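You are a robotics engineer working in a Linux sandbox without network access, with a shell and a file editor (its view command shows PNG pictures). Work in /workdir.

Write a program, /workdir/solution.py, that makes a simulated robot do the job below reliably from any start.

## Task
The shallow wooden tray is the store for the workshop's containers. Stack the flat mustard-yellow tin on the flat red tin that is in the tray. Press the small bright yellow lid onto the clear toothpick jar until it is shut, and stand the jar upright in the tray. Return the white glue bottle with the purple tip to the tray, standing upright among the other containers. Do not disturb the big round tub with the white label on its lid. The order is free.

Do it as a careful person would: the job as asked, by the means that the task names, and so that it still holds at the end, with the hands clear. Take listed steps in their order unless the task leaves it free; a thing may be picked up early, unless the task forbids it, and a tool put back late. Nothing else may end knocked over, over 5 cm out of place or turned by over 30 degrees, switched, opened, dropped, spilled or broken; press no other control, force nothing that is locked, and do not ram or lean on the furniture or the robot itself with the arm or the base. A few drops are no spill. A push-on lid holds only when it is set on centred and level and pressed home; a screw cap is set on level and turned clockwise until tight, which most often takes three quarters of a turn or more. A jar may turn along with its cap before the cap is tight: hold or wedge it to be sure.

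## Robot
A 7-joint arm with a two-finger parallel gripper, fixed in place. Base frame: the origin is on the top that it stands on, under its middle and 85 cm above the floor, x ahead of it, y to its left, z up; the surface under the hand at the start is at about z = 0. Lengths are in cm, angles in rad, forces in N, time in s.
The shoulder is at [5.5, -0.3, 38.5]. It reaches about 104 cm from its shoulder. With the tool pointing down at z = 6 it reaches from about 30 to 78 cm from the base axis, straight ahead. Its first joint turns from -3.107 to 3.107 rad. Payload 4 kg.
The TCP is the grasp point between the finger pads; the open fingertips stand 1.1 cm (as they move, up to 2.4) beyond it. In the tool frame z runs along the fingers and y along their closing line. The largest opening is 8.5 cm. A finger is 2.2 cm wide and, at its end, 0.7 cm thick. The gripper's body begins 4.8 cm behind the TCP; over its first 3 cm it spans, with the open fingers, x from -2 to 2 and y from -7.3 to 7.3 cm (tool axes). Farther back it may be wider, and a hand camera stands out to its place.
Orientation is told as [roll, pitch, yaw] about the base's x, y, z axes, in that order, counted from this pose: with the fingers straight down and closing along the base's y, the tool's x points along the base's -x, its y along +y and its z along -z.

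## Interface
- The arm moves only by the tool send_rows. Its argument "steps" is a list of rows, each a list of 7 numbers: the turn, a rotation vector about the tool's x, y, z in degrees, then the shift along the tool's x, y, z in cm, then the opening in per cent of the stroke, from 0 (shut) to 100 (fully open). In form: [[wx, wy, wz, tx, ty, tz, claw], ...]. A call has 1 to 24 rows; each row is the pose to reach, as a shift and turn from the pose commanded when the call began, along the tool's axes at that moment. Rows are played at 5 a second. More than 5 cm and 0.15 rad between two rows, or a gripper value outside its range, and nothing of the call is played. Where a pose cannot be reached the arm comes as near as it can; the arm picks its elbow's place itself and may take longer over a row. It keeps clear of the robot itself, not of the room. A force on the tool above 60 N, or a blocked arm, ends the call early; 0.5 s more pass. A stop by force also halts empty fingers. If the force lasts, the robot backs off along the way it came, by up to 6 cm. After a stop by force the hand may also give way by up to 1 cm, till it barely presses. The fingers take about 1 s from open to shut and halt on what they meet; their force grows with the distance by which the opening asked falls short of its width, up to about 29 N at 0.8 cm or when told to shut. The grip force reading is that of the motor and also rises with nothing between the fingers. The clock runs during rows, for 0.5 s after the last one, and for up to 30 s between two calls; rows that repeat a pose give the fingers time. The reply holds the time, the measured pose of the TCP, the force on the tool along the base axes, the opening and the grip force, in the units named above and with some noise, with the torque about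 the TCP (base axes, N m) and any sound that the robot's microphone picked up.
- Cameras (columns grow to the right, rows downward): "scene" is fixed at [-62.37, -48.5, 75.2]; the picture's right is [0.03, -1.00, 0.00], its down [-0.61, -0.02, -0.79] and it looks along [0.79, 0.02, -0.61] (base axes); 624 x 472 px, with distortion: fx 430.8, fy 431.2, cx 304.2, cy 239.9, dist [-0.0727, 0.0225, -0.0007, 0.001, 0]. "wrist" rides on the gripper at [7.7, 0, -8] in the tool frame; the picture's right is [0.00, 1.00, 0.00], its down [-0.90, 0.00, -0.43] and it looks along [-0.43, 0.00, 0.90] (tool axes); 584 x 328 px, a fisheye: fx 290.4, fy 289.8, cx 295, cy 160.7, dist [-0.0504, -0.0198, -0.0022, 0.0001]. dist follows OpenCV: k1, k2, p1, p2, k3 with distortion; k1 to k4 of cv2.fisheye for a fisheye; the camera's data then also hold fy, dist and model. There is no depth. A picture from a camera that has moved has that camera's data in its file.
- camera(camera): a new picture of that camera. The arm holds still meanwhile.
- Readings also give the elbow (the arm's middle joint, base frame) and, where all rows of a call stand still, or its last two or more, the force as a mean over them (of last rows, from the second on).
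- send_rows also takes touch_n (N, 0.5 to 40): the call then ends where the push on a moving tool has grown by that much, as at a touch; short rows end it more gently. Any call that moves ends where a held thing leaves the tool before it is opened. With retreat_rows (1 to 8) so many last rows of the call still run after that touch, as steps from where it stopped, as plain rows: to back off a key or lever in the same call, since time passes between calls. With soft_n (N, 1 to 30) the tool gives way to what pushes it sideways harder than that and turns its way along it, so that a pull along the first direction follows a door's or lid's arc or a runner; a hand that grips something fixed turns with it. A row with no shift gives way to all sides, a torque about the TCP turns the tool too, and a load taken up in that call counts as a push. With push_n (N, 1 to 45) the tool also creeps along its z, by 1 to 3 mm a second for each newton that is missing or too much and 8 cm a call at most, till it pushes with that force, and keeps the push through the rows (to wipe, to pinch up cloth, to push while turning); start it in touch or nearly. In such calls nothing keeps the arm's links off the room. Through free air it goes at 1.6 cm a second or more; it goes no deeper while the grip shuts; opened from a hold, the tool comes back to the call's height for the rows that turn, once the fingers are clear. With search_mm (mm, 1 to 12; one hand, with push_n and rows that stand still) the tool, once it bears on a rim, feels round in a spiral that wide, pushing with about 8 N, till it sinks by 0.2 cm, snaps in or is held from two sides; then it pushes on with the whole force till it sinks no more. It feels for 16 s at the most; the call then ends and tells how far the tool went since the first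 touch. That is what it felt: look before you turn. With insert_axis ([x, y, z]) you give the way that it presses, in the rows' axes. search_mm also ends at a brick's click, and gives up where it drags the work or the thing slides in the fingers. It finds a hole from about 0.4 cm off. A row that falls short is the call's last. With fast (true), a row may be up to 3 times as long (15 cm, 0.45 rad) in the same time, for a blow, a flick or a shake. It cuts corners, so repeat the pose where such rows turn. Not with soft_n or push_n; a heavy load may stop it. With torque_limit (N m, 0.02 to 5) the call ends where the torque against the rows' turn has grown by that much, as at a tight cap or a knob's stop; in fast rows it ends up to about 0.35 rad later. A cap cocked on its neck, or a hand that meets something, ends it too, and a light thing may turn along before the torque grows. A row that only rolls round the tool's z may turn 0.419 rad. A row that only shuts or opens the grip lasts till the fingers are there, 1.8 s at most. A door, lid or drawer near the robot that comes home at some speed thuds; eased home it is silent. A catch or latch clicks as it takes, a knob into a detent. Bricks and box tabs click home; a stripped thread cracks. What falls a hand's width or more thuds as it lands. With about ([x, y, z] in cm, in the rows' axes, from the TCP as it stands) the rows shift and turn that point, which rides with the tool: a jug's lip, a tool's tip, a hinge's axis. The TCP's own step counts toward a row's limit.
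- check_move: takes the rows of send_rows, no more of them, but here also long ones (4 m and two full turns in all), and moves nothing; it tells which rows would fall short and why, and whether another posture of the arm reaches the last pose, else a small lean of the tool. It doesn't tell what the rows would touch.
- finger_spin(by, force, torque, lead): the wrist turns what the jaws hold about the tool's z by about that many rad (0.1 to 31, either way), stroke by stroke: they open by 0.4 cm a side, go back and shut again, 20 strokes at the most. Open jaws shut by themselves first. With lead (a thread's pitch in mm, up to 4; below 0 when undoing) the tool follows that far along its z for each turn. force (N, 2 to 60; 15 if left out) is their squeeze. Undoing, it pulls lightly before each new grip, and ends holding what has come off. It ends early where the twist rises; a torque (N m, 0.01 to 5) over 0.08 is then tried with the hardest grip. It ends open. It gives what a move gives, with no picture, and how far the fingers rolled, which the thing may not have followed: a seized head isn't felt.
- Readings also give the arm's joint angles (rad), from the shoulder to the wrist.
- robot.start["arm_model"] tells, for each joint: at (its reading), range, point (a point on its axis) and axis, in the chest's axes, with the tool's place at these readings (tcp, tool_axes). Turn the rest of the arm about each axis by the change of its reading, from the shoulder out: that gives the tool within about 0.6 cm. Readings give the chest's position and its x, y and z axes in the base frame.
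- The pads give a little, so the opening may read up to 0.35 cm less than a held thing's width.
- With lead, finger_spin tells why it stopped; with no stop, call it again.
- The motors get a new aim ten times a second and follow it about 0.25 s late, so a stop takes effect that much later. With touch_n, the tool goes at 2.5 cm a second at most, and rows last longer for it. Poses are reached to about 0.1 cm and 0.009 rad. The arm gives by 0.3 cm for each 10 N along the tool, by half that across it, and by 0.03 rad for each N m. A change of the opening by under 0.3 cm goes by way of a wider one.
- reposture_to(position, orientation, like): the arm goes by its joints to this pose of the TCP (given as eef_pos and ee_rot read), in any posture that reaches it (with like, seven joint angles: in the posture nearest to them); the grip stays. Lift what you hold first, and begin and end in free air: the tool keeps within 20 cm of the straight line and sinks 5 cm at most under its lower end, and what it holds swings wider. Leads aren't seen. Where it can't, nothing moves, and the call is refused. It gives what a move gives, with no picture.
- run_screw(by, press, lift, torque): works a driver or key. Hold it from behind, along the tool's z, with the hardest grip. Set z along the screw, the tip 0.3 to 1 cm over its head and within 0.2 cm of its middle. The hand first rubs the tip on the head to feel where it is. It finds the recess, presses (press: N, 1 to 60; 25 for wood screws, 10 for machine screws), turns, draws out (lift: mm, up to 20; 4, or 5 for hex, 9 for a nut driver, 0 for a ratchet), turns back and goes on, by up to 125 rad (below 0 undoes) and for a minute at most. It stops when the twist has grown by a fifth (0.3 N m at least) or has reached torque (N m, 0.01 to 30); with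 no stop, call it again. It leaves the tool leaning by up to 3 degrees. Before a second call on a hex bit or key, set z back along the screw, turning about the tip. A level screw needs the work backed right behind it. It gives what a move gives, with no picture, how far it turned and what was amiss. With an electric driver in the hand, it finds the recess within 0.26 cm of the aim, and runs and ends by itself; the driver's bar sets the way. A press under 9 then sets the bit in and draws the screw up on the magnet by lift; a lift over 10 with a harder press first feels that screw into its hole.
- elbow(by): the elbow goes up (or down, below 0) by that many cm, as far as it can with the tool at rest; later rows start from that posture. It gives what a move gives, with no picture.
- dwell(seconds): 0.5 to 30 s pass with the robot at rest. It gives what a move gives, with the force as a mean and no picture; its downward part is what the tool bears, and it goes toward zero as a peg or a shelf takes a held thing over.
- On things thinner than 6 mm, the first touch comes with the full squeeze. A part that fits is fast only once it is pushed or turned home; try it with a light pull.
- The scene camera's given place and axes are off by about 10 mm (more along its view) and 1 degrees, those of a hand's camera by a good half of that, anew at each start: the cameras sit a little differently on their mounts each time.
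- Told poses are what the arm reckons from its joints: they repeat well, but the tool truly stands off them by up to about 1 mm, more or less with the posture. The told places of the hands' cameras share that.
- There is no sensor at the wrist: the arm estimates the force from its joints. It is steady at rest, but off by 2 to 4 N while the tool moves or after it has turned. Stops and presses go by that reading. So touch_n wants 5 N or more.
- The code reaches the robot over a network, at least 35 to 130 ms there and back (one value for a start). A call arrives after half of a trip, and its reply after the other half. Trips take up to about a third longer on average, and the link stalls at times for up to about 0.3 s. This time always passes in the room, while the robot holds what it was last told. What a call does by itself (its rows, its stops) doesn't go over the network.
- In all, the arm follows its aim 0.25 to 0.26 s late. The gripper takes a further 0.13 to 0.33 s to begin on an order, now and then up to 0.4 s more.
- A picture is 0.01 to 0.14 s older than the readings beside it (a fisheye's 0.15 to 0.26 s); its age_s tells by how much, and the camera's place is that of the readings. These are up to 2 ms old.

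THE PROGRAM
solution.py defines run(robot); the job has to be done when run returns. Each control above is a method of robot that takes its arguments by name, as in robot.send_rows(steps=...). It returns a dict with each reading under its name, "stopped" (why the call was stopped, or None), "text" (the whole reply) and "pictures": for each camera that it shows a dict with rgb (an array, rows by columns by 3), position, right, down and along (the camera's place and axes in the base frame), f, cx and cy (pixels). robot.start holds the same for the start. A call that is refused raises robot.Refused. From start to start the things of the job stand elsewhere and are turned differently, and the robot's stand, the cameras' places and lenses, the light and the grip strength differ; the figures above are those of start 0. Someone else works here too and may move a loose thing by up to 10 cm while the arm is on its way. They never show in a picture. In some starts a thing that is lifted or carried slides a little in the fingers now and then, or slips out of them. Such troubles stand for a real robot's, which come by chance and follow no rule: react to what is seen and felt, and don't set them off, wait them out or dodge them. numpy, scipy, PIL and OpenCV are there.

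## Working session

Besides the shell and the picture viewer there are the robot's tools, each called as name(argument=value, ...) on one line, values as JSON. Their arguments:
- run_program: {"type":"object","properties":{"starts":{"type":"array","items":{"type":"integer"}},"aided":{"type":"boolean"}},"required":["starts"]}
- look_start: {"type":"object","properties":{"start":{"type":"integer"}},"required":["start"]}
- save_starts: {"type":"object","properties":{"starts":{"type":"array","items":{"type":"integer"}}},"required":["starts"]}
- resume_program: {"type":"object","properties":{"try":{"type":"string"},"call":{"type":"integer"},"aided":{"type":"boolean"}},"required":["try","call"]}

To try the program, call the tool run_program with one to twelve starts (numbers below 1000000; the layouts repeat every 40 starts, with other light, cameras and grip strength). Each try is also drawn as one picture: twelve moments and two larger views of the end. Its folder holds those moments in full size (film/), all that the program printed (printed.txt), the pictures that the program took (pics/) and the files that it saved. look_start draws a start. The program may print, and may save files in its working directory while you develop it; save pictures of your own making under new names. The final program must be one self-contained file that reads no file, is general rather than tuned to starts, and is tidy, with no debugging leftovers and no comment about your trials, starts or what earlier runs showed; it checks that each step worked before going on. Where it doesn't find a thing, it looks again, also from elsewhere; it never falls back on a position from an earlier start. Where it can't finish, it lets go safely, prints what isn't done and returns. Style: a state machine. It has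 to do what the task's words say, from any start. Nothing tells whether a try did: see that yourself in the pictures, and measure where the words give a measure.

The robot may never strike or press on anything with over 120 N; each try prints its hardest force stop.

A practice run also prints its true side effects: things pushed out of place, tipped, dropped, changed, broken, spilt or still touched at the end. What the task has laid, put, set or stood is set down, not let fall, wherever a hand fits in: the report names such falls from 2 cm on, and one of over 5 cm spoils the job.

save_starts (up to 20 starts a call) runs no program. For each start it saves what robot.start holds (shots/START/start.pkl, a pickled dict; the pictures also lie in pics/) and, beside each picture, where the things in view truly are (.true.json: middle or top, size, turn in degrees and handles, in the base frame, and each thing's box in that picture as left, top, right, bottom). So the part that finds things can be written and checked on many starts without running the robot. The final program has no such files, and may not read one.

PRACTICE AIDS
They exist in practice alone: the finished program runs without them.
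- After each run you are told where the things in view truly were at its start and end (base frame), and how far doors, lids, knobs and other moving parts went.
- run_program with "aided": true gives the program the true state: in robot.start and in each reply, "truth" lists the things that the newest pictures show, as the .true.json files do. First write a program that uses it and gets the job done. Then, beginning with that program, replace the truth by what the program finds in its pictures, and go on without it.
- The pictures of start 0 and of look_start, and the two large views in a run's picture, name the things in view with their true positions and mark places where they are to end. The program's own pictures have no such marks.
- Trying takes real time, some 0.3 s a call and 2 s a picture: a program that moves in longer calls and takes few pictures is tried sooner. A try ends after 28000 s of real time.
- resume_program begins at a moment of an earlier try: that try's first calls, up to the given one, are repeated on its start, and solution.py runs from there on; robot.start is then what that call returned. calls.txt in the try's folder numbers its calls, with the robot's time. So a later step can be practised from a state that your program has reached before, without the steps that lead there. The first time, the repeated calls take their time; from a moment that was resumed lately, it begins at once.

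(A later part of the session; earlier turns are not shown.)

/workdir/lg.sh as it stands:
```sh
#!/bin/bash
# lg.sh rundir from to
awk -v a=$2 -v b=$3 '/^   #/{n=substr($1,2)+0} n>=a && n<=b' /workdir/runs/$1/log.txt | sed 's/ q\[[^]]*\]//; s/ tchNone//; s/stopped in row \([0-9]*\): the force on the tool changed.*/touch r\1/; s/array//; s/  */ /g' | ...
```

```bash
cd /workdir && ./lg.sh 015_start73 96 110; echo; ./lg.sh 015_start55 96 108; ./lg.sh 015_start55 123 130|grep -v rec; echo; ./lg.sh 015_start60 135 146 | grep -v rec
```

```text
 #96 t183 n3 p[ 48.12 -65.99 14.82] l0.31 r-0.18 F[-0.6, -0.3, 2.8] w2.92 
 #98 pic33 [48.3, -66.5, 8.8] tilt 1
 #99 t186 n6 p[ 48.16 -66. 17.08] l0.32 r-0.18 F[0.1, -0.3, 1.8] w2.92 
CARRY bottle
 #100 t191 n24 p[ 56.52 -40.02 17.06] l0.32 r-0.18 F[-1.3, -2.0, 9.4] w2.92 
 #101 t195 n14 p[ 47.1 -28.46 21.63] l0.29 r-0.17 F[3.1, -1.6, 1.4] w0.76 
 #102 t196 n3 p[ 47.23 -28.58 22.1 ] l0.31 r-0.17 F[0.0, -0.6, -1.7] w0.76 
 #103 pic34 [50.6, -31.8, 12.3] tilt 31
!! carry: the bottle is not seen in the fingers as it was
RECOVER bottle
 #105 t201 n3 p[ 47.11 -28.55 23.11] l0.31 r-0.17 F[-2.2, -1.0, 1.0] w0.76 
INSPECT bottle
 #106 t203 n8 p[ 47.24 -28.63 24.96] l0.24 r-0.17 F[-0.7, 0.4, 1.3] w0.0 stopped in row 4: the held thing left the tool; the commanded pose is now the
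!! inspect: stopped in row 4: the held thing left the tool; the commanded pose is now the measured one
RECOVER bottle
 #107 t205 n3 p[ 47.21 -28.63 24.84] l0.24 r-0.17 F[-0.8, 0.3, 0.6] w5.12 
 #108 t206 n3 p[ 47.19 -28.6 25.23] l0.24 r-0.17 F[-0.2, 1.3, 2.4] w5.12 
INSPECT bottle
 #109 t208 n8 p[ 47.56 -28.68 29.28] l0.00 r-0.17 F[-0.8, -0.1, 2.3] w5.12 
 #110 pic35 [42.0, -28.8, 2.4] tilt 90
** moved mustard tin [42.1, -22.4, 4.2] [42.6, -20.0, 4.2] 0
** moved red tin [42.1, -22.3, 1.6] [42.1, -21.7, 1.6] 0
** moved jar [43.6, -34.5, 3.9] [43.5, -34.8, 3.9] 0
** moved lid [43.6, -34.5, 7.9] [43.5, -34.8, 7.9] 0

 #96 t166 n3 p[ 4.57 -74.26 14.79] l0.20 r-0.53 F[1.5, -0.2, 1.4] w2.91 
 #98 pic33 [4.5, -74.5, 8.8] tilt 0
 #99 t169 n6 p[ 4.5 -74.29 16.77] l0.20 r-0.53 F[-0.9, 1.8, -2.7] w2.91 
CARRY bottle
 #100 t175 n24 p[ 19.38 -55.58 20.43] l0.20 r-0.53 F[0.4, -0.5, -2.2] w2.91 
 #101 t176 n5 p[ 18.53 -53.81 17.14] l0.20 r-0.53 F[1.0, 1.2, -0.4] w2.91 
 #102 pic34 [18.5, -54.0, 10.4] tilt 2
 =
SET_DOWN bottle
 #103 t178 n12 tch6.0 p[ 18.56 -53.9 15.93] l0.20 r-0.53 F[-1.8, -0.1, -3.7] w2.91 touch r7
!! set_down: the bottle did not touch down at the expected height
RECOVER bottle
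CARRY bottle
 #104 t184 n24 p[ 31.84 -31.79 16.82] l0.20 r-0.35 F[-0.3, -0.6, -5.0] w2.88 
 #105 pic35 [31.9, -32.0, 9.5] tilt 1
!! The bottle has slid by 1.3 cm in the fingers.
 =
CARRY bottle
 #106 t187 n5 p[ 32. -32.02 18.04] l0.21 r-0.35 F[0.4, 0.1, -5.9] w2.88 
 #107 pic36 [32.1, -32.3, 10.7] tilt 2
 =
SET_DOWN bottle
 #108 t189 n13 tch6.0 p[ 31.91 -32.04 16.14] l0.22 r-0.35 F[-1.9, -0.9, -0.1] w2.88 touch r9
 #123 t213 n3 p[ 32.09 -32.64 14.84] l-0.00 r-0.36 F[-0.5, 1.4, 2.3] w2.91 
 #125 pic42 [32.2, -32.8, 8.8] tilt 0
 #126 t216 n6 p[ 32.09 -32.66 16.9 ] l-0.00 r-0.35 F[-1.5, 0.0, -2.0] w2.91 
CARRY bottle
 #127 t219 n21 p[ 26.1 -41.88 22.24] l-0.00 r-0.35 F[0.3, -0.4, 1.6] w0.0 stopped in row 10: the held thing left the tool; the commanded pose is now t
!! carry: stopped in row 10: the held thing left the tool; the commanded pose is now the measured one
RECOVER bottle
 #129 t223 n3 p[ 26.43 -41.68 23. ] l-0.00 r-0.35 F[-0.5, -1.2, 0.6] w0.0 
INSPECT bottle
 #130 t224 n5 p[ 25.98 -41.81 28.89] l-0.00 r-0.35 F[-0.7, -0.5, 0.8] w0.0 

 #135 t230 n3 p[ 54.18 -65.26 14.74] l0.40 r-0.35 F[-0.9, 0.0, 0.6] w2.92 
 #137 pic46 [54.4, -65.8, 8.8] tilt 0
 #138 t233 n7 p[ 54.21 -65.28 16.77] l0.40 r-0.35 F[0.4, -0.3, -3.6] w2.92 
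CARRY bottle
 #139 t239 n24 p[ 52.79 -35.34 22.64] l0.41 r-0.36 F[0.3, 0.6, -0.5] w0.0 stopped in row 24: the held thing left the tool; the commanded pose is now t
!! carry: stopped in row 24: the held thing left the tool; the commanded pose is now the measured one
RECOVER bottle
 #141 t242 n3 p[ 52.75 -35.33 22.6 ] l0.40 r-0.36 F[1.3, 0.4, 0.0] w0.0 stopped in row 1: the held thing left the tool; the commanded pose is now the 
RECOVER bottle
 #142 t244 n3 p[ 52.76 -35.33 22.64] l0.41 r-0.36 F[0.8, 0.4, -0.7] w5.15 
 #143 t246 n3 p[ 52.85 -35.41 23.2 ] l0.41 r-0.36 F[0.7, 0.4, -0.6] w5.15 
INSPECT bottle
 #144 t248 n10 p[ 53. -35.73 28.82] l0.00 r-0.36 F[-0.1, 0.9, -1.5] w5.15 
 #145 pic47 [54.8, -39.9, 8.8] tilt 0
 #146 t252 n18 p[ 51.42 -35.91 24.2 ] l0.00 r0.76 F[-0.2, 0.7, 0.5] w5.15 
```

```bash
cd /workdir && grep "tch" runs/015_start73/log.txt | sed 's/ tch[A-Za-z0-9.]*//; s/stopped.*/STOP/; s/  */ /g' | awk 'NR%4==1 || (NR>58 && NR<70)' | cut -c1-140; python ov.py runs/015_start73 32 33 34 35
```

```text
 #3 t4 n16 p[ 38.55 -30.99 30.04] l0.00 r-1.65 F[0.7, -5.6, 0.7] w8.52 q[-0.87 0.44 -0.15 1.66 0.08 1.05 -1.72] 
 #10 t21 n9 p[ 41.8 -22.44 15.41] l0.00 r1.41 F[5.8, -9.1, 3.0] w8.52 q[-1.04 0.78 -0.73 1.9 0.74 0.76 0.75] 
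 #17 t37 n15 p[ 19.68 -19.65 16.92] l0.00 r-0.87 F[3.0, -7.0, 2.6] w8.52 q[-1.02 0.36 -0.06 2.49 0.08 0.3 -0.96] 
 #24 t44 n3 p[ 19.93 -19.77 2.57] l-0.10 r-0.88 F[0.6, -0.9, -0.6] w7.16 q[-1.11 0.92 -0.07 2.45 0.06 -0.16 -0.83] 
 #31 t57 n16 p[ 42.1 -22.34 5.51] l-0.10 r-0.69 F[-1.5, -0.6, -3.3] w7.16 q[-0.71 0.89 -0.16 1.85 0.14 0.49 -0.77] STOP
 #36 t67 n18 p[ 40.63 -22.03 15.19] l0.00 r0.42 F[-0.1, -4.0, -1.0] w8.52 q[-0.84 0.66 -0.4 1.96 0.43 0.61 0.02] 
 #43 t77 n6 p[ 63.88 -39.52 6.01] l0.00 r0.00 F[0.8, -2.9, -0.8] w6.6 q[-0.67 1.34 -0.26 0.62 0.27 1.2 -0.09] 
 #51 t85 n6 p[ 63.82 -39.5 4.46] l0.00 r-0.00 F[-2.2, 1.0, -0.7] w4.4 q[-0.67 1.36 -0.25 0.62 0.27 1.18 -0.09] 
 #56 t98 n6 p[31.1 -8.55 9.93] l0.00 r0.02 F[-2.0, 1.4, -1.2] w4.4 q[-0.36 0.64 -0.04 2.46 0.5 0.05 -0.48] 
 #60 t123 n3 p[31.23 -8.62 7.94] l0.01 r0.00 F[0.0, -0.4, 1.2] w6.64 q[-0.32 0.71 0.02 2.46 0.47 -0.04 -0.46] 
 #66 t133 n3 p[31.04 -6.93 18.17] l-0.01 r-1.15 F[1.0, 0.4, -0.2] w6.64 q[-0.44 0.35 -0.19 2.4 0.15 0.4 -1.3 ] 
 #72 t141 n10 p[31.32 -8.4 7.49] l0.00 r-1.05 F[-0.4, 1.8, -2.8] w6.68 q[-0.31 0.73 0.02 2.45 0.23 -0.04 -1.28] 
 #80 t157 n24 p[ 43.38 -34.44 8.33] l-0.01 r0.53 F[0.3, -0.5, 0.7] w4.28 q[-1.05 0.97 -0.52 1.61 0.65 0.74 0.01] 
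 #84 t164 n6 p[ 43.51 -34.37 23.3 ] l0.00 r0.53 F[1.2, -0.4, -0.3] w6.48 q[-1.12 0.74 -0.65 1.52 0.49 1.04 0.13] 
 #91 t176 n6 p[ 48.19 -66.18 21.4 ] l0.30 r-0.18 F[-0.6, -2.0, -1.5] w5.08 q[-1.05 1.17 -0.3 0.56 0.37 1.15 -0.31] 
 #94 t181 n14 p[ 48.11 -66.02 14.77] l0.30 r-0.18 F[-1.0, 1.1, 1.0] w5.08 q[-1.07 1.23 -0.31 0.66 0.41 1. -0.36] 
 #96 t183 n3 p[ 48.12 -65.99 14.82] l0.31 r-0.18 F[-0.6, -0.3, 2.8] w2.92 q[-1.06 1.22 -0.31 0.67 0.42 1. -0.36] 
 #99 t186 n6 p[ 48.16 -66. 17.08] l0.32 r-0.18 F[0.1, -0.3, 1.8] w2.92 q[-1.07 1.19 -0.31 0.68 0.41 1.01 -0.36] 
 #100 t191 n24 p[ 56.52 -40.02 17.06] l0.32 r-0.18 F[-1.3, -2.0, 9.4] w2.92 q[-0.8 0.86 -0.29 1.44 0.53 0.6 -0.6 ] 
 #101 t195 n14 p[ 47.1 -28.46 21.63] l0.29 r-0.17 F[3.1, -1.6, 1.4] w0.76 q[-0.79 0.55 -0.31 1.9 0.5 0.48 -0.65] 
 #102 t196 n3 p[ 47.23 -28.58 22.1 ] l0.31 r-0.17 F[0.0, -0.6, -1.7] w0.76 q[-0.79 0.53 -0.3 1.92 0.51 0.46 -0.66] 
 #105 t201 n3 p[ 47.11 -28.55 23.11] l0.31 r-0.17 F[-2.2, -1.0, 1.0] w0.76 q[-0.82 0.51 -0.34 1.9 0.51 0.5 -0.66] 
 #106 t203 n8 p[ 47.24 -28.63 24.96] l0.24 r-0.17 F[-0.7, 0.4, 1.3] w0.0 q[-0.86 0.52 -0.41 1.81 0.43 0.65 -0.57] STOP
 #107 t205 n3 p[ 47.21 -28.63 24.84] l0.24 r-0.17 F[-0.8, 0.3, 0.6] w5.12 q[-0.86 0.52 -0.41 1.81 0.43 0.65 -0.57] 
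 #108 t206 n3 p[ 47.19 -28.6 25.23] l0.24 r-0.17 F[-0.2, 1.3, 2.4] w5.12 q[-0.87 0.51 -0.41 1.81 0.43 0.66 -0.56] 
 #109 t208 n8 p[ 47.56 -28.68 29.28] l0.00 r-0.17 F[-0.8, -0.1, 2.3] w5.12 q[-0.89 0.61 -0.47 1.46 0.29 1.14 -0.4 ] 
 #117 t222 n18 p[ 35.41 -26.82 16.75] l0.00 r-0.26 F[-0.2, 1.6, 2.2] w5.12 q[-0.99 0.6 -0.34 1.99 0.33 0.61 -0.57] 
 #125 t236 n12 p[ 51.96 -26.62 31.83] l0.00 r-0.48 F[-1.4, 0.2, 2.3] w5.12 q[-0.76 0.63 -0.42 1.31 0.26 1.25 -0.67] 
 #133 t249 n18 p[ 36.77 -26.02 16.71] l-0.00 r0.85 F[0.4, 0.4, 2.9] w5.12 q[-1.13 0.68 -0.62 1.96 0.6 0.7 0.29] 
 #141 t263 n12 p[ 37.66 -37.87 31.73] l0.00 r1.03 F[0.1, -0.4, 3.1] w5.12 q[-1.34 0.64 -0.79 1.46 0.46 1.24 0.65] 
 #149 t277 n13 p[ 25.01 -16.77 31.74] l0.00 r-0.33 F[-1.4, 1.5, 1.1] w5.12 q[-1.22 0. -0.48 2.17 -0. 0.97 -0.32] 
 #157 t290 n9 p[ 43.27 -35.17 31.83] l-0.00 r-0.30 F[-1.9, 0.4, 3.0] w5.12 q[-1.03 0.6 -0.47 1.38 0.27 1.22 -0.51] 
 #165 t306 n21 p[ 58.13 -48.66 32.32] l0.20 r0.85 F[-0.5, 1.1, 1.9] w5.12 q[-0.95 1.1 -0.75 0.43 0.53 1.56 0.75] 
```

View /workdir/runs/015_start73/film.png

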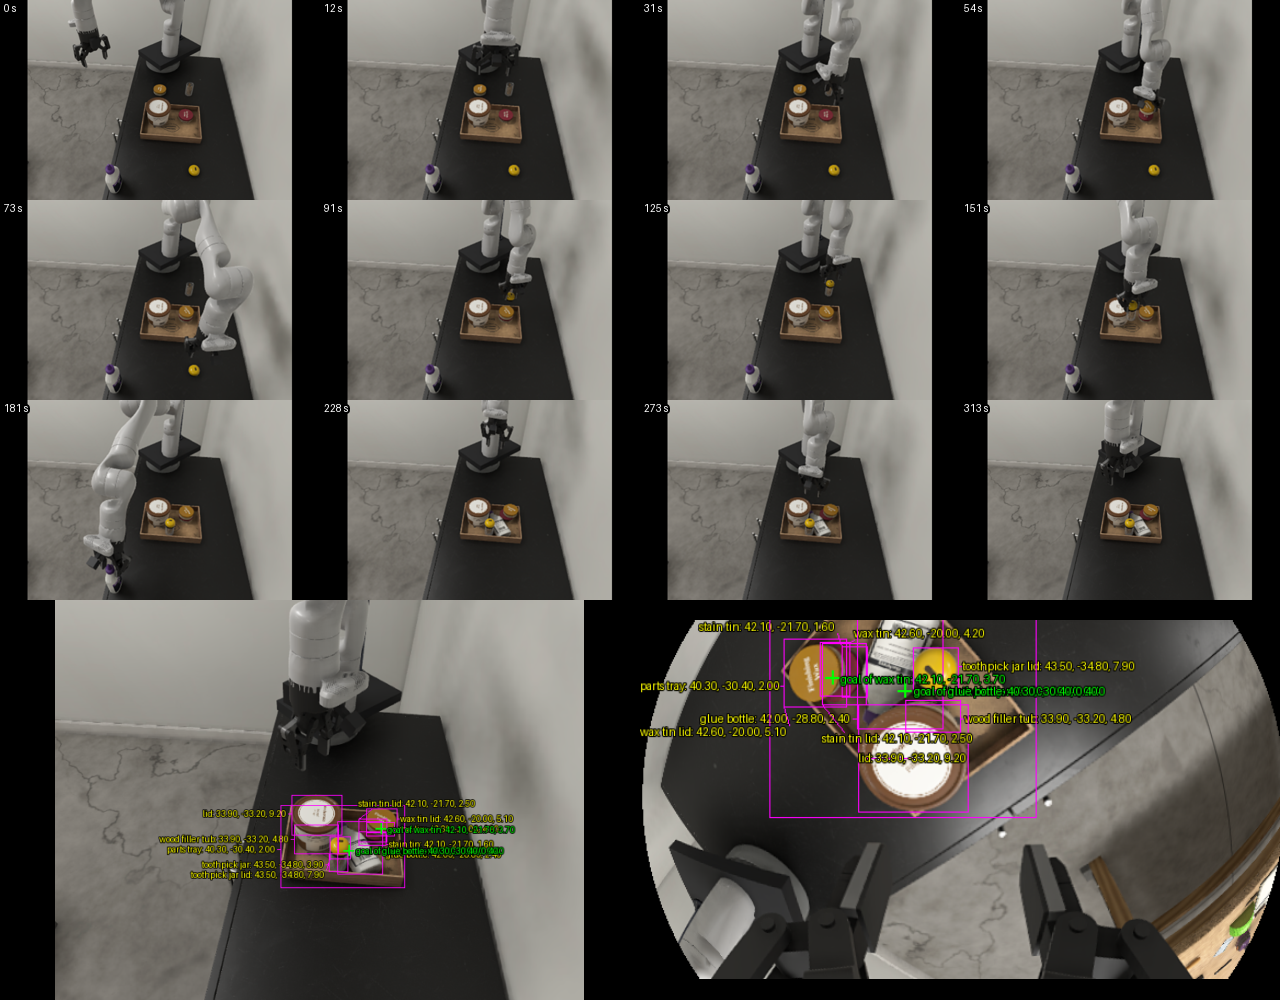

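```bash
cd /workdir && ls && wc -l src/*.py && cat src/p1_geometry.py src/p2_things.py
```

```text
base0.py
base1.py
build.py
data.py
geo.py
kin.py
lg.sh
lib.py
m2.py
m3.py
m4.py
m5.py
m6.py
m7.py
m8.py
mont.py
ov.py
pics
runs
sheet.py
shots
solution.py
src
start0
summ.py
t1.py
t2.py
t3.py
t4.py
t5.py
t6.py
t7.py
t8.py
v
   65 src/collect.py
   59 src/dev.py
   27 src/exp1.py
   13 src/exp2.py
  141 src/p1_geometry.py
  163 src/p2_things.py
  271 src/p3_vision.py
  172 src/p4_world.py
  178 src/p5_planning.py
  104 src/p6_arm.py
  417 src/p7_job.py
 1610 total
from collections import Counter
from copy import copy
from dataclasses import dataclass, field, replace
from enum import Enum, auto
from functools import lru_cache
from itertools import product

import cv2
import numpy as np
from scipy import ndimage
from scipy.optimize import least_squares
from scipy.spatial.distance import cdist
from scipy.spatial.transform import Rotation

# ---------------------------------------------------------------------------
# Geometry (cm, rad, N; base frame unless said otherwise)
# ---------------------------------------------------------------------------

UP = np.array([0.0, 0.0, 1.0])
FINGERS_DOWN = np.diag([-1.0, 1.0, -1.0])
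SHOULDER = np.array([6.0, 0.0, 38.5])
UPPER_ARM, FOREARM, HAND_LENGTH = 42.1, 31.4, 30.95
FULL_OPEN = 8.5


def unit(v):
    return v / np.linalg.norm(v, axis=-1, keepdims=True)


def wrap(angle):
    return (angle + np.pi) % (2 * np.pi) - np.pi


def level(angle):
    return np.array([np.cos(angle), np.sin(angle), 0.0])


def bearing(v):
    return np.arctan2(v[1], v[0])


def azimuth(p):
    return bearing(p[:2] - SHOULDER[:2])


def apart(a, b):
    return float(np.hypot(a[0] - b[0], a[1] - b[1]))


def at_height(p, z):
    return np.array([p[0], p[1], z], float)


def turn(rotvec):
    return Rotation.from_rotvec(rotvec).as_matrix()


def turn_of(matrix):
    return Rotation.from_matrix(matrix).as_rotvec()


def tool_axes(heading, lean):
    """Tool axes (columns) with a level closing line.

    heading: where the camera side faces, seen from above.
    lean: turn about the closing line; above 0 the camera is on top.
    """
    side = level(heading)
    x = np.cos(lean) * side + np.sin(lean) * UP
    z = np.sin(lean) * side - np.cos(lean) * UP
    return np.array([x, [side[1], -side[0], 0.0], z]).T


def fingertip(opening):
    """How far the fingertips stand beyond the TCP at this opening."""
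    return np.sqrt(5.715 ** 2 - (opening / 2 - 0.49) ** 2) - 3.2


@dataclass(frozen=True)
class Pose:
    p: np.ndarray
    heading: float
    lean: float = 0.0

    @property
    def axes(self):
        return tool_axes(self.heading, self.lean)

    @property
    def roll(self):
        """Heading counted from 'camera away from the base'."""
        return wrap(self.heading - azimuth(self.p))

    def shifted(self, offset):
        return replace(self, p=self.p + offset)

    def to_base(self, local):
        return self.p + np.asarray(local) @ self.axes.T

    def to_tool(self, point):
        return (point - self.p) @ self.axes


def arm_joints(pose):
    """Wrist and elbow (held up) for a pose."""
    wrist = pose.p - HAND_LENGTH * pose.axes[:, 2]
    span = np.linalg.norm(wrist - SHOULDER)
    along = (wrist - SHOULDER) / span
    foot = (span ** 2 + UPPER_ARM ** 2 - FOREARM ** 2) / (2 * span)
    rise = np.sqrt(max(UPPER_ARM ** 2 - foot ** 2, 0.0))
    return wrist, SHOULDER + foot * along + rise * unit(UP - along[2] * along)


def reach_margin(pose):
    """Roughly how many cm the pose lies inside the arm's reach."""
    wrist, elbow = arm_joints(pose)
    span = np.linalg.norm(wrist - SHOULDER)
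    bend = np.arccos(np.clip(unit(wrist - elbow) @ pose.axes[:, 2], -1, 1))
    return min(span - 24.6, 73.0 - span, 20 * (1.95 - bend),
               20 * (2.7 - abs(pose.roll)), apart(wrist, SHOULDER) - 17.0)


def straight(start, goal, step):
    """Poses from start to goal along a straight line."""
    shift, spin, tilt = goal.p - start.p, wrap(goal.heading - start.heading), goal.lean - start.lean
    count = int(np.ceil(max(np.linalg.norm(shift) / step, np.hypot(spin, tilt) / 0.1, 1)))
    return [Pose(start.p + t * shift, start.heading + t * spin, start.lean + t * tilt)
            for t in np.arange(1, count + 1) / count]


def tool_of(reading):
    """Measured TCP and tool axes."""
    axes = Rotation.from_euler("xyz", reading["ee_rot"]).as_matrix() @ FINGERS_DOWN
    return np.array(reading["eef_pos"], float), axes


def pose_of(reading):
    p, axes = tool_of(reading)
    heading = bearing(axes[:, 1]) + np.pi / 2
    return Pose(p, heading, np.arctan2(axes[2, 0], -axes[2, 2]))



# ---------------------------------------------------------------------------
# The things and their shapes
# ---------------------------------------------------------------------------

@dataclass(frozen=True)
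class Colour:
    """How a colour is told from the rest of a white-balanced picture."""
    hue: tuple
    saturation: tuple
    darkest: float
    contrast: tuple  # RGB weights that fall off at the colour's edge


RED = Colour((-22, 2), (0.42, 1), 0.12, (1, -1, 0))
MUSTARD = Colour((33.5, 42), (0.6, 1), 0.2, (0, 1, -1))
YELLOW = Colour((43, 58), (0.6, 1), 0.2, (0, 1, -1))
PURPLE = Colour((250, 295), (0.35, 1), 0.08, (0, -1, 1))
WOOD = Colour((12, 42), (0.25, 0.72), 0.12, (1, 0, -1))
TOOTHPICKS = Colour((15, 48), (0.16, 0.7), 0.12, (0.33, 0.33, 0.33))
WHITE = Colour((-60, 300), (0, 0.2), 0.45, (0, 0, 1))


@dataclass(frozen=True, eq=False)
class Part:
    """A convex piece, as points in its thing's frame (origin under the foot's middle)."""
    points: np.ndarray
    colour: Colour = None
    label_top: float = -1.0  # below this height a label hides the colour


def lathe(*profile):
    """Rings through (radius, height) pairs."""
    angle = np.linspace(0, 2 * np.pi, 60, endpoint=False)
    return np.vstack([np.c_[r * np.cos(angle), r * np.sin(angle), z + 0 * angle] for r, z in profile])


def block(length, width, height):
    return np.array([[x * length / 2, y * width / 2, z * height] for x in (-1, 1) for y in (-1, 1) for z in (0, 1)])


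def flask(*profile):
    """Rounded rectangles through (half length, half width, height) triples."""
    angle = np.linspace(0, 2 * np.pi, 60, endpoint=False)
    x, y = (np.sign(v) * np.abs(v) ** 0.72 for v in (np.cos(angle), np.sin(angle)))
    return np.vstack([np.c_[a * x, b * y, z + 0 * angle] for a, b, z in profile])


@dataclass(frozen=True)
class Handle:
    """Where a thing is gripped: height on its axis, width there, and how far the fingertips pass it."""
    height: float
    width: float
    bite: float


@dataclass(frozen=True, eq=False)
class Kind:
    """parts[0] is the part that it is found by; bulk lists (radius, top) from the foot up."""
    name: str
    parts: tuple
    bulk: tuple
    handle: Handle = None
    lying_handle: Handle = None

    @property
    def radius(self):
        return max(r for r, _ in self.bulk)

    @property
    def height(self):
        return self.bulk[-1][1]

    @property
    def colour(self):
        return self.parts[0].colour


TRAY_SIZE, TRAY_WALL, TRAY_FLOOR = np.array([27.0, 19.0, 4.0]), 0.8, 0.4
LID_SEAT = 6.2  # height of the shut lid's lower edge over the jar's foot


def tin_parts(colour):
    return Part(lathe((3.48, 1.75), (3.55, 2.6)), colour), Part(lathe((3.4, 0), (3.4, 1.7)))


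def lid_parts(base):
    dome = lathe((2.16, 1.0), (2.17, 1.6), (2.07, 2.1), (1.88, 2.45), (1.35, 2.7))
    return Part(dome + base * UP, YELLOW), Part(lathe((2.1, base), (2.1, base + 0.95)))


TRAY = Kind("tray", (Part(block(*TRAY_SIZE + [0.15, 0.15, 0]), WOOD),), ((16.5, 4.0),))
TUB = Kind("tub", (Part(lathe((4.25, 9.3)), WHITE),), ((5.9, 9.3),))
RED_TIN = Kind("red tin", tin_parts(RED), ((3.6, 2.6),))
TIN = Kind("mustard tin", tin_parts(MUSTARD), ((3.6, 2.6),), Handle(2.1, 7.1, 1.2))
LID = Kind("lid", lid_parts(0), ((2.2, 2.7),), Handle(0.8, 4.4, 0.55))
JAR = Kind("jar", (Part(lathe((2.0, 0), (2.0, 7.0)), TOOTHPICKS),), ((2.0, 7.0),), Handle(5.0, 4.0, 1.5))
SHUT_JAR = Kind("shut jar", (*lid_parts(LID_SEAT), Part(lathe((2.0, 0), (2.0, LID_SEAT)), TOOTHPICKS)),
                ((2.2, 8.9),), Handle(6.8, 4.4, 1.6))
BOTTLE = Kind("bottle", (Part(lathe((1.45, 13.0), (1.45, 14.5), (0.9, 14.9)), PURPLE),
                         Part(lathe((0.75, 14.9), (0.35, 17.5)), PURPLE),
                         Part(flask((3.3, 2.1, 0.3), (3.3, 2.1, 9.3), (2.8, 1.9, 10.7), (1.3, 1.3, 12.6)), WHITE, 7.5)),
              ((3.3, 11.5), (1.5, 14.8), (0.7, 17.5)), Handle(13.7, 2.9, 1.3), Handle(7.0, 6.6, 1.5))


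@dataclass(frozen=True, eq=False)
class Thing:
    kind: Kind
    foot: np.ndarray
    axes: np.ndarray = field(default_factory=lambda: np.eye(3))

    @property
    def axis(self):
        return self.axes[:, 2]

    @property
    def tilt(self):
        return np.arccos(np.clip(self.axis[2], -1, 1))

    @property
    def upright(self):
        return self.tilt < 0.12

    @property
    def middle(self):
        return self.along(self.kind.height / 2)

    def along(self, height):
        return self.foot + height * self.axis

    def to_base(self, local):
        return self.foot + np.asarray(local) @ self.axes.T

    def shape(self, part):
        return self.to_base(part.points)

    @property
    def mark(self):
        """Middle of the part that it is found by."""
        return self.to_base(self.kind.parts[0].points.mean(0))

    @property
    def points(self):
        return np.vstack([self.to_base(part.points[::4]) for part in self.kind.parts])

    def to_local(self, points):
        return (points - self.foot) @ self.axes

    def prisms(self, xy):
        """Upright cylinders that cover the thing, each as (distance from the places xy, top)."""
        bottom = 0.0
        for radius, top in self.kind.bulk:
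            count = 1 if self.upright else 2 + int((top - bottom) / 2)
            for height in np.linspace(top, bottom, count):
                centre = self.along(height)
                yield np.linalg.norm(xy - centre[:2], axis=-1) - radius, centre[2] + radius * np.sin(self.tilt)
            bottom = top

    def nudged(self, change):
        """Shifted by change[:3] and turned about its middle by change[3:]."""
        axes = turn(change[3:]) @ self.axes
        return Thing(self.kind, self.middle + change[:3] - axes[:, 2] * self.kind.height / 2, axes)
```

```bash
cd /workdir && cat src/p3_vision.py
```

```text
# ---------------------------------------------------------------------------
# Vision: find colour patches, then fit the known shapes to their edges
# ---------------------------------------------------------------------------

EDGE_BLEED = 0.3  # pixels by which blur makes a bright thing look larger


class View:
    """A picture and its camera. mount (turn, shift) corrects the camera's told place."""

    def __init__(self, picture, mount):
        rgb = cv2.GaussianBlur(picture["rgb"].astype(np.float32) / 255, (0, 0), 0.7)
        top, low = rgb.max(2), rgb.min(2)
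        grey = rgb[(top - low < 0.2 * top) & (top > 0.12) & (top < 0.95)]
        cast = np.median(grey / grey.mean(1, keepdims=True), axis=0) if len(grey) else np.ones(3)
        self.rgb = (rgb / cast).astype(np.float32)
        self.hsv = cv2.cvtColor(self.rgb, cv2.COLOR_RGB2HSV)
        self.mount = mount
        self.told_origin = np.array(picture["position"], float)
        self.told_axes = Rotation.from_matrix(np.array([picture[k] for k in ("right", "down", "along")]).T).as_matrix()
        self.focal = np.array([picture["f"], picture.get("fy", picture["f"])])
        self.centre = np.array([picture["cx"], picture["cy"]])
        self.dist = np.array(picture["dist"], float)
        self.fisheye = picture["model"] == "fisheye"
        self.blocked = np.zeros(rgb.shape[:2], np.uint8)

    @property
    def origin(self):
        return self.told_origin + self.told_axes @ self.mount[3:]

    @property
    def axes(self):
        return self.told_axes @ turn(self.mount[:3])

    def project(self, points):
        q, k = (np.atleast_2d(points) - self.origin) @ self.axes, self.dist
        if self.fisheye:
            r = np.hypot(q[:, 0], q[:, 1]) + 1e-9
            angle = np.minimum(np.arctan2(r, q[:, 2]), 1.4)
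            xy = q[:, :2] * (angle * np.polyval([*k[::-1], 1], angle ** 2) / r)[:, None]
        else:
            x, y = np.clip(q[:, :2] / np.maximum(q[:, 2:], 1e-3), -1.5, 1.5).T
            r2 = x * x + y * y
            gain = np.polyval([k[4], k[1], k[0], 1], r2)
            xy = np.c_[x * gain + 2 * k[2] * x * y + k[3] * (r2 + 2 * x * x),
                       y * gain + 2 * k[3] * x * y + k[2] * (r2 + 2 * y * y)]
        return xy * self.focal + self.centre

    def rays(self, pixels):
        xy = ((np.atleast_2d(pixels) - self.centre) / self.focal)[:, None]
        undistort = cv2.fisheye.undistortPoints if self.fisheye else cv2.undistortPoints
        return unit(np.c_[undistort(xy, np.eye(3), self.dist)[:, 0], np.ones(len(xy))]) @ self.axes.T

    def on_plane(self, pixels, z):
        rays = self.rays(pixels)
        return self.origin + rays * ((z - self.origin[2]) / np.minimum(rays[:, 2:], -0.02))

    def shows(self, pixels, border=3):
        """Which pixels lie in the picture and are not behind the hand."""
        rows, columns = self.blocked.shape
        x, y = np.round(pixels).astype(int).T
        inside = (x >= border) & (x < columns - border) & (y >= border) & (y < rows - border)
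        if self.fisheye:
            inside &= np.linalg.norm((pixels - self.centre) / self.focal, axis=1) < 0.95
        return inside & (self.blocked[y.clip(0, rows - 1), x.clip(0, columns - 1)] == 0)

    def mask(self, colour):
        hue, saturation, value = (self.hsv[..., 0] + 60) % 360 - 60, self.hsv[..., 1], self.hsv[..., 2]
        return ((hue >= colour.hue[0]) & (hue <= colour.hue[1]) & (value >= colour.darkest)
                & (saturation >= colour.saturation[0]) & (saturation <= colour.saturation[1]))

    def outline(self, points, count=60):
        """Evenly spread places on a convex shape's outline, as weights on its points."""
        rays = points - self.origin
        ahead = unit(rays.mean(0))
        across = np.linalg.svd(ahead[None])[2][1]
        flat = rays @ np.c_[across, np.cross(ahead, across)] / np.maximum(rays @ ahead, 0.1)[:, None]
        hull = cv2.convexHull(np.float32(1000 * flat), returnPoints=False)[:, 0]
        hull = np.append(hull, hull[0])
        run = np.append(0, np.cumsum(np.linalg.norm(np.diff(flat[hull], axis=0), axis=1)))
        place = np.interp((np.arange(count) + 0.5) / count * run[-1], run, np.arange(len(hull)))
        side, share = place.astype(int), place % 1
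        weights = np.zeros((count, len(points)))
        weights[np.arange(count), hull[side]] = 1 - share
        weights[np.arange(count), hull[side + 1]] += share
        return weights

    def silhouette(self, points):
        return self.project(self.outline(points) @ points)

    def filled(self, *shapes):
        area = np.zeros_like(self.blocked)
        for points in shapes:
            cv2.fillPoly(area, [np.int32(np.round(self.silhouette(points)))], 1)
        return area

    def past(self, shapes):
        """This view without the parts that these shapes cover."""
        view = copy(self)
        view.blocked = self.blocked | cv2.dilate(self.filled(*shapes), np.ones((7, 7)))
        return view

    def whole(self):
        """This view with nothing left out."""
        view = copy(self)
        view.blocked = np.zeros_like(self.blocked)
        return view

    def sample(self, image, pixels):
        return cv2.remap(image, np.float32(pixels), None, cv2.INTER_LINEAR, borderMode=cv2.BORDER_REPLICATE)


@dataclass
class Edges:
    """Edge points found in a view for some places (in the thing's frame) on its outline."""
    view: View
    places: np.ndarray
    pixels: np.ndarray
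    normals: np.ndarray
    expected: int
    slack: float  # pixels by which an edge may lie off the outline and still be on it

    def misses(self, thing):
        return np.sum((self.view.project(thing.to_base(self.places)) - self.pixels) * self.normals, axis=1)


def hiding(view, thing, part):
    """Shapes of the thing's other parts that lie between this part and the camera."""
    eye, heights = thing.to_local(view.origin)[2], part.points[:, 2]
    return [thing.shape(other) for other in thing.kind.parts
            if heights.max() < min(eye, other.points[:, 2].mean()) or heights.min() > max(eye, other.points[:, 2].mean())]


def find_edges(view, thing, part, reach):
    """Look across a part's expected outline, up to reach cm each way, for its colour's edge."""
    points = thing.shape(part)
    weights = view.outline(points)
    pixels = view.project(weights @ points)
    tangents = unit(np.roll(pixels, -1, 0) - np.roll(pixels, 1, 0) + 1e-9)
    normals = tangents[:, ::-1] * [1, -1]
    normals *= np.sign(np.sum(normals * (pixels - pixels.mean(0))))
    scale = view.focal[0] / np.linalg.norm(points.mean(0) - view.origin)
    span = max(2.5, reach * scale)
    offsets = np.arange(-span - 1, span + 1.1, 0.5)
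    lines = pixels[:, None] + offsets[:, None] * normals[:, None]
    profile = np.mean([view.sample(view.rgb, lines + t * tangents[:, None]) for t in (-1, 0, 1)], axis=0)
    profile = profile @ np.float32(part.colour.contrast)
    fall = profile[:, :-4] - profile[:, 4:]
    best = np.argmax(fall * np.exp(-0.5 * (offsets[2:-2] / span) ** 2), axis=1).clip(1, fall.shape[1] - 2)
    before, peak, after = (fall[np.arange(len(fall)), best + i] for i in (-1, 0, 1))
    offset = offsets[best + 2] + 0.25 * np.clip((before - after) / np.minimum(before - 2 * peak + after, -1e-6), -2, 2)
    found = pixels + (offset[:, None] - EDGE_BLEED) * normals
    visible = view.shows(pixels) & view.shows(found) & (weights @ part.points[:, 2] > part.label_top)
    alike = [thing.shape(other) for other in thing.kind.parts if other is not part and other.colour is part.colour]
    covered = view.filled(*alike, *hiding(view, thing, part))
    visible &= view.sample(covered, (pixels + 2 * normals * bool(alike))[None])[0] == 0
    good = visible & (peak > max(0.012, 0.25 * np.percentile(peak, 75)))
    return Edges(view, (weights @ part.points)[good], found[good], normals[good], int(visible.sum()), max(1.2, 0.08 * scale))


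STANDING = np.eye(6)[:2]
TURNING = np.eye(6)[[0, 1, 5]]
FLOATING = np.eye(6)[:3]


def fit(things, freedoms, views, reaches=(0.8, 0.3, 0.15), mount=None):
    """Move each thing along its freedoms till its outline meets the views' edges.

    With mount, that camera correction is fitted too. Returns the things, and
    for each the share of its visible outline that has an edge right on it.
    """
    bounds = np.cumsum([0] + [len(free) for free in freedoms])
    for reach in reaches:
        edges = [[find_edges(view, thing, part, reach) for view in views for part in thing.kind.parts
                  if part.colour and view.shows(view.project(thing.to_base(part.points.mean(0))), -30)[0]]
                 for thing in things]

        def moved(x):
            return [thing.nudged(x[a:b] @ free) for thing, free, a, b in zip(things, freedoms, bounds, bounds[1:])]

        def misses(x):
            terms = [0.05 * x[:bounds[-1]]]
            if mount is not None:
                mount[:] = x[bounds[-1]:]
                terms.append(mount * [30, 30, 30, 1, 1, 1])
            return np.concatenate(terms + [e.misses(thing) for thing, group in zip(moved(x), edges) for e in group])

        start = np.append(np.zeros(bounds[-1]), [] if mount is None else mount)
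        best = least_squares(misses, start, loss="cauchy", f_scale=0.4 + reach, max_nfev=15).x
        misses(best)
        things = moved(best)
    support = [sum(np.sum(np.abs(e.misses(thing)) < e.slack) for e in group) / max(sum(e.expected for e in group), 30)
               for thing, group in zip(things, edges)]
    return things, support


def patches(view, colour):
    """Centre (pixels) and area of each patch of a colour, the largest first."""
    mask = cv2.morphologyEx(np.uint8(view.mask(colour) & (view.blocked == 0)), cv2.MORPH_CLOSE, np.ones((5, 5)))
    _, _, stats, centres = cv2.connectedComponentsWithStats(np.uint8(ndimage.binary_fill_holes(mask)))
    order = [i for i in np.argsort(-stats[:, cv2.CC_STAT_AREA]) if i and stats[i, cv2.CC_STAT_AREA] >= 12]
    return [(centres[i], stats[i, cv2.CC_STAT_AREA]) for i in order[:12]]


def overlap(thing, views):
    """How well (0 to 1) the thing's main colour lies where the views would show it."""
    both = either = 0.0
    for view in views:
        if not view.shows(view.project(thing.mark))[0]:
            continue
        expected = np.zeros(view.blocked.shape, bool)
        for part in thing.kind.parts:
            if part.colour is thing.kind.colour:
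                expected |= view.filled(thing.shape(part)) > view.filled(*hiding(view, thing, part))
        near = view.filled(thing.mark + 1.3 * (thing.shape(thing.kind.parts[0]) - thing.mark)) | expected
        counted = (near > 0) & (view.blocked == 0)
        seen = view.mask(thing.kind.colour)
        both += np.sum(seen & expected & counted) / max(counted.sum(), 1)
        either += np.sum((seen | expected) & counted) / max(counted.sum(), 1)
    return both / max(either, 1e-6)


def standing_guesses(kind, view, ground):
    """Where the thing could stand upright, going by patches of its colour of about the right size."""
    for centre, area in patches(view, kind.colour):
        thing = Thing(kind, at_height(view.on_plane(centre, ground + kind.parts[0].points[:, 2].mean())[0], ground))
        if apart(thing.foot, SHOULDER) < 115 and 0.2 < area / max(view.filled(thing.shape(kind.parts[0])).sum(), 1) < 2.2:
            yield thing


def refit(thing, freedom, views, reach=1.0):
    """The thing fitted to the views, and how well (0 to 1) it then matches them."""
    (thing,), (support,) = fit([thing], [freedom], views, reach * np.array([1.0, 0.5, 0.25, 0.12]))
    return thing, support * min(1.0, overlap(thing, views) / (0.2 if thing.kind is JAR else 0.6))


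def find_standing(kind, views, ground=0.0, allowed=lambda thing: True):
    """The best match for a thing that stands upright at this height, and how good it is."""
    guesses = []
    for view in views:
        for guess in standing_guesses(kind, view, ground):
            if allowed(guess) and all(apart(guess.foot, other.foot) > 0.4 * kind.radius for other in guesses):
                guesses.append(guess)
    yaws = np.linspace(0, np.pi, {TRAY: 6, BOTTLE: 3}.get(kind, 1), endpoint=False)
    fits = [refit(replace(guess, axes=turn(yaw * UP)), sliding(kind), views, max(0.3 * kind.radius, 1.2))
            for guess in guesses[:8] for yaw in yaws]
    return best_of(match for match in fits if allowed(match[0]))


def sliding(kind):
    return TURNING if kind in (TRAY, BOTTLE) else STANDING


def best_of(matches):
    return max(matches, key=lambda match: match[1], default=(None, 0.0))


def swing(thing, height, axis):
    """The freedom to turn about an axis through the thing's point at this height."""
    return np.append(np.cross(axis, thing.middle - thing.along(height)), axis)


def find_slid(thing, handle, pose, view):
    """The best match for a gripped thing that may have slid and tilted between the pads."""
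    x, y, z = pose.axes.T
    freedom = np.array([np.append(x, 0 * x), np.append(z, 0 * z), np.append(0.2 * y, 0 * y),
                        0.1 * swing(thing, handle.height, y), 0.02 * swing(thing, handle.height, np.cross(y, thing.axis))])
    starts = product((0, -0.8, 0.8), (0, -0.8, 0.8), (0,), (0, -2, 2), (0,))
    return best_of(refit(thing.nudged(np.array(start) @ freedom), freedom, [view], 0.8) for start in starts)
```

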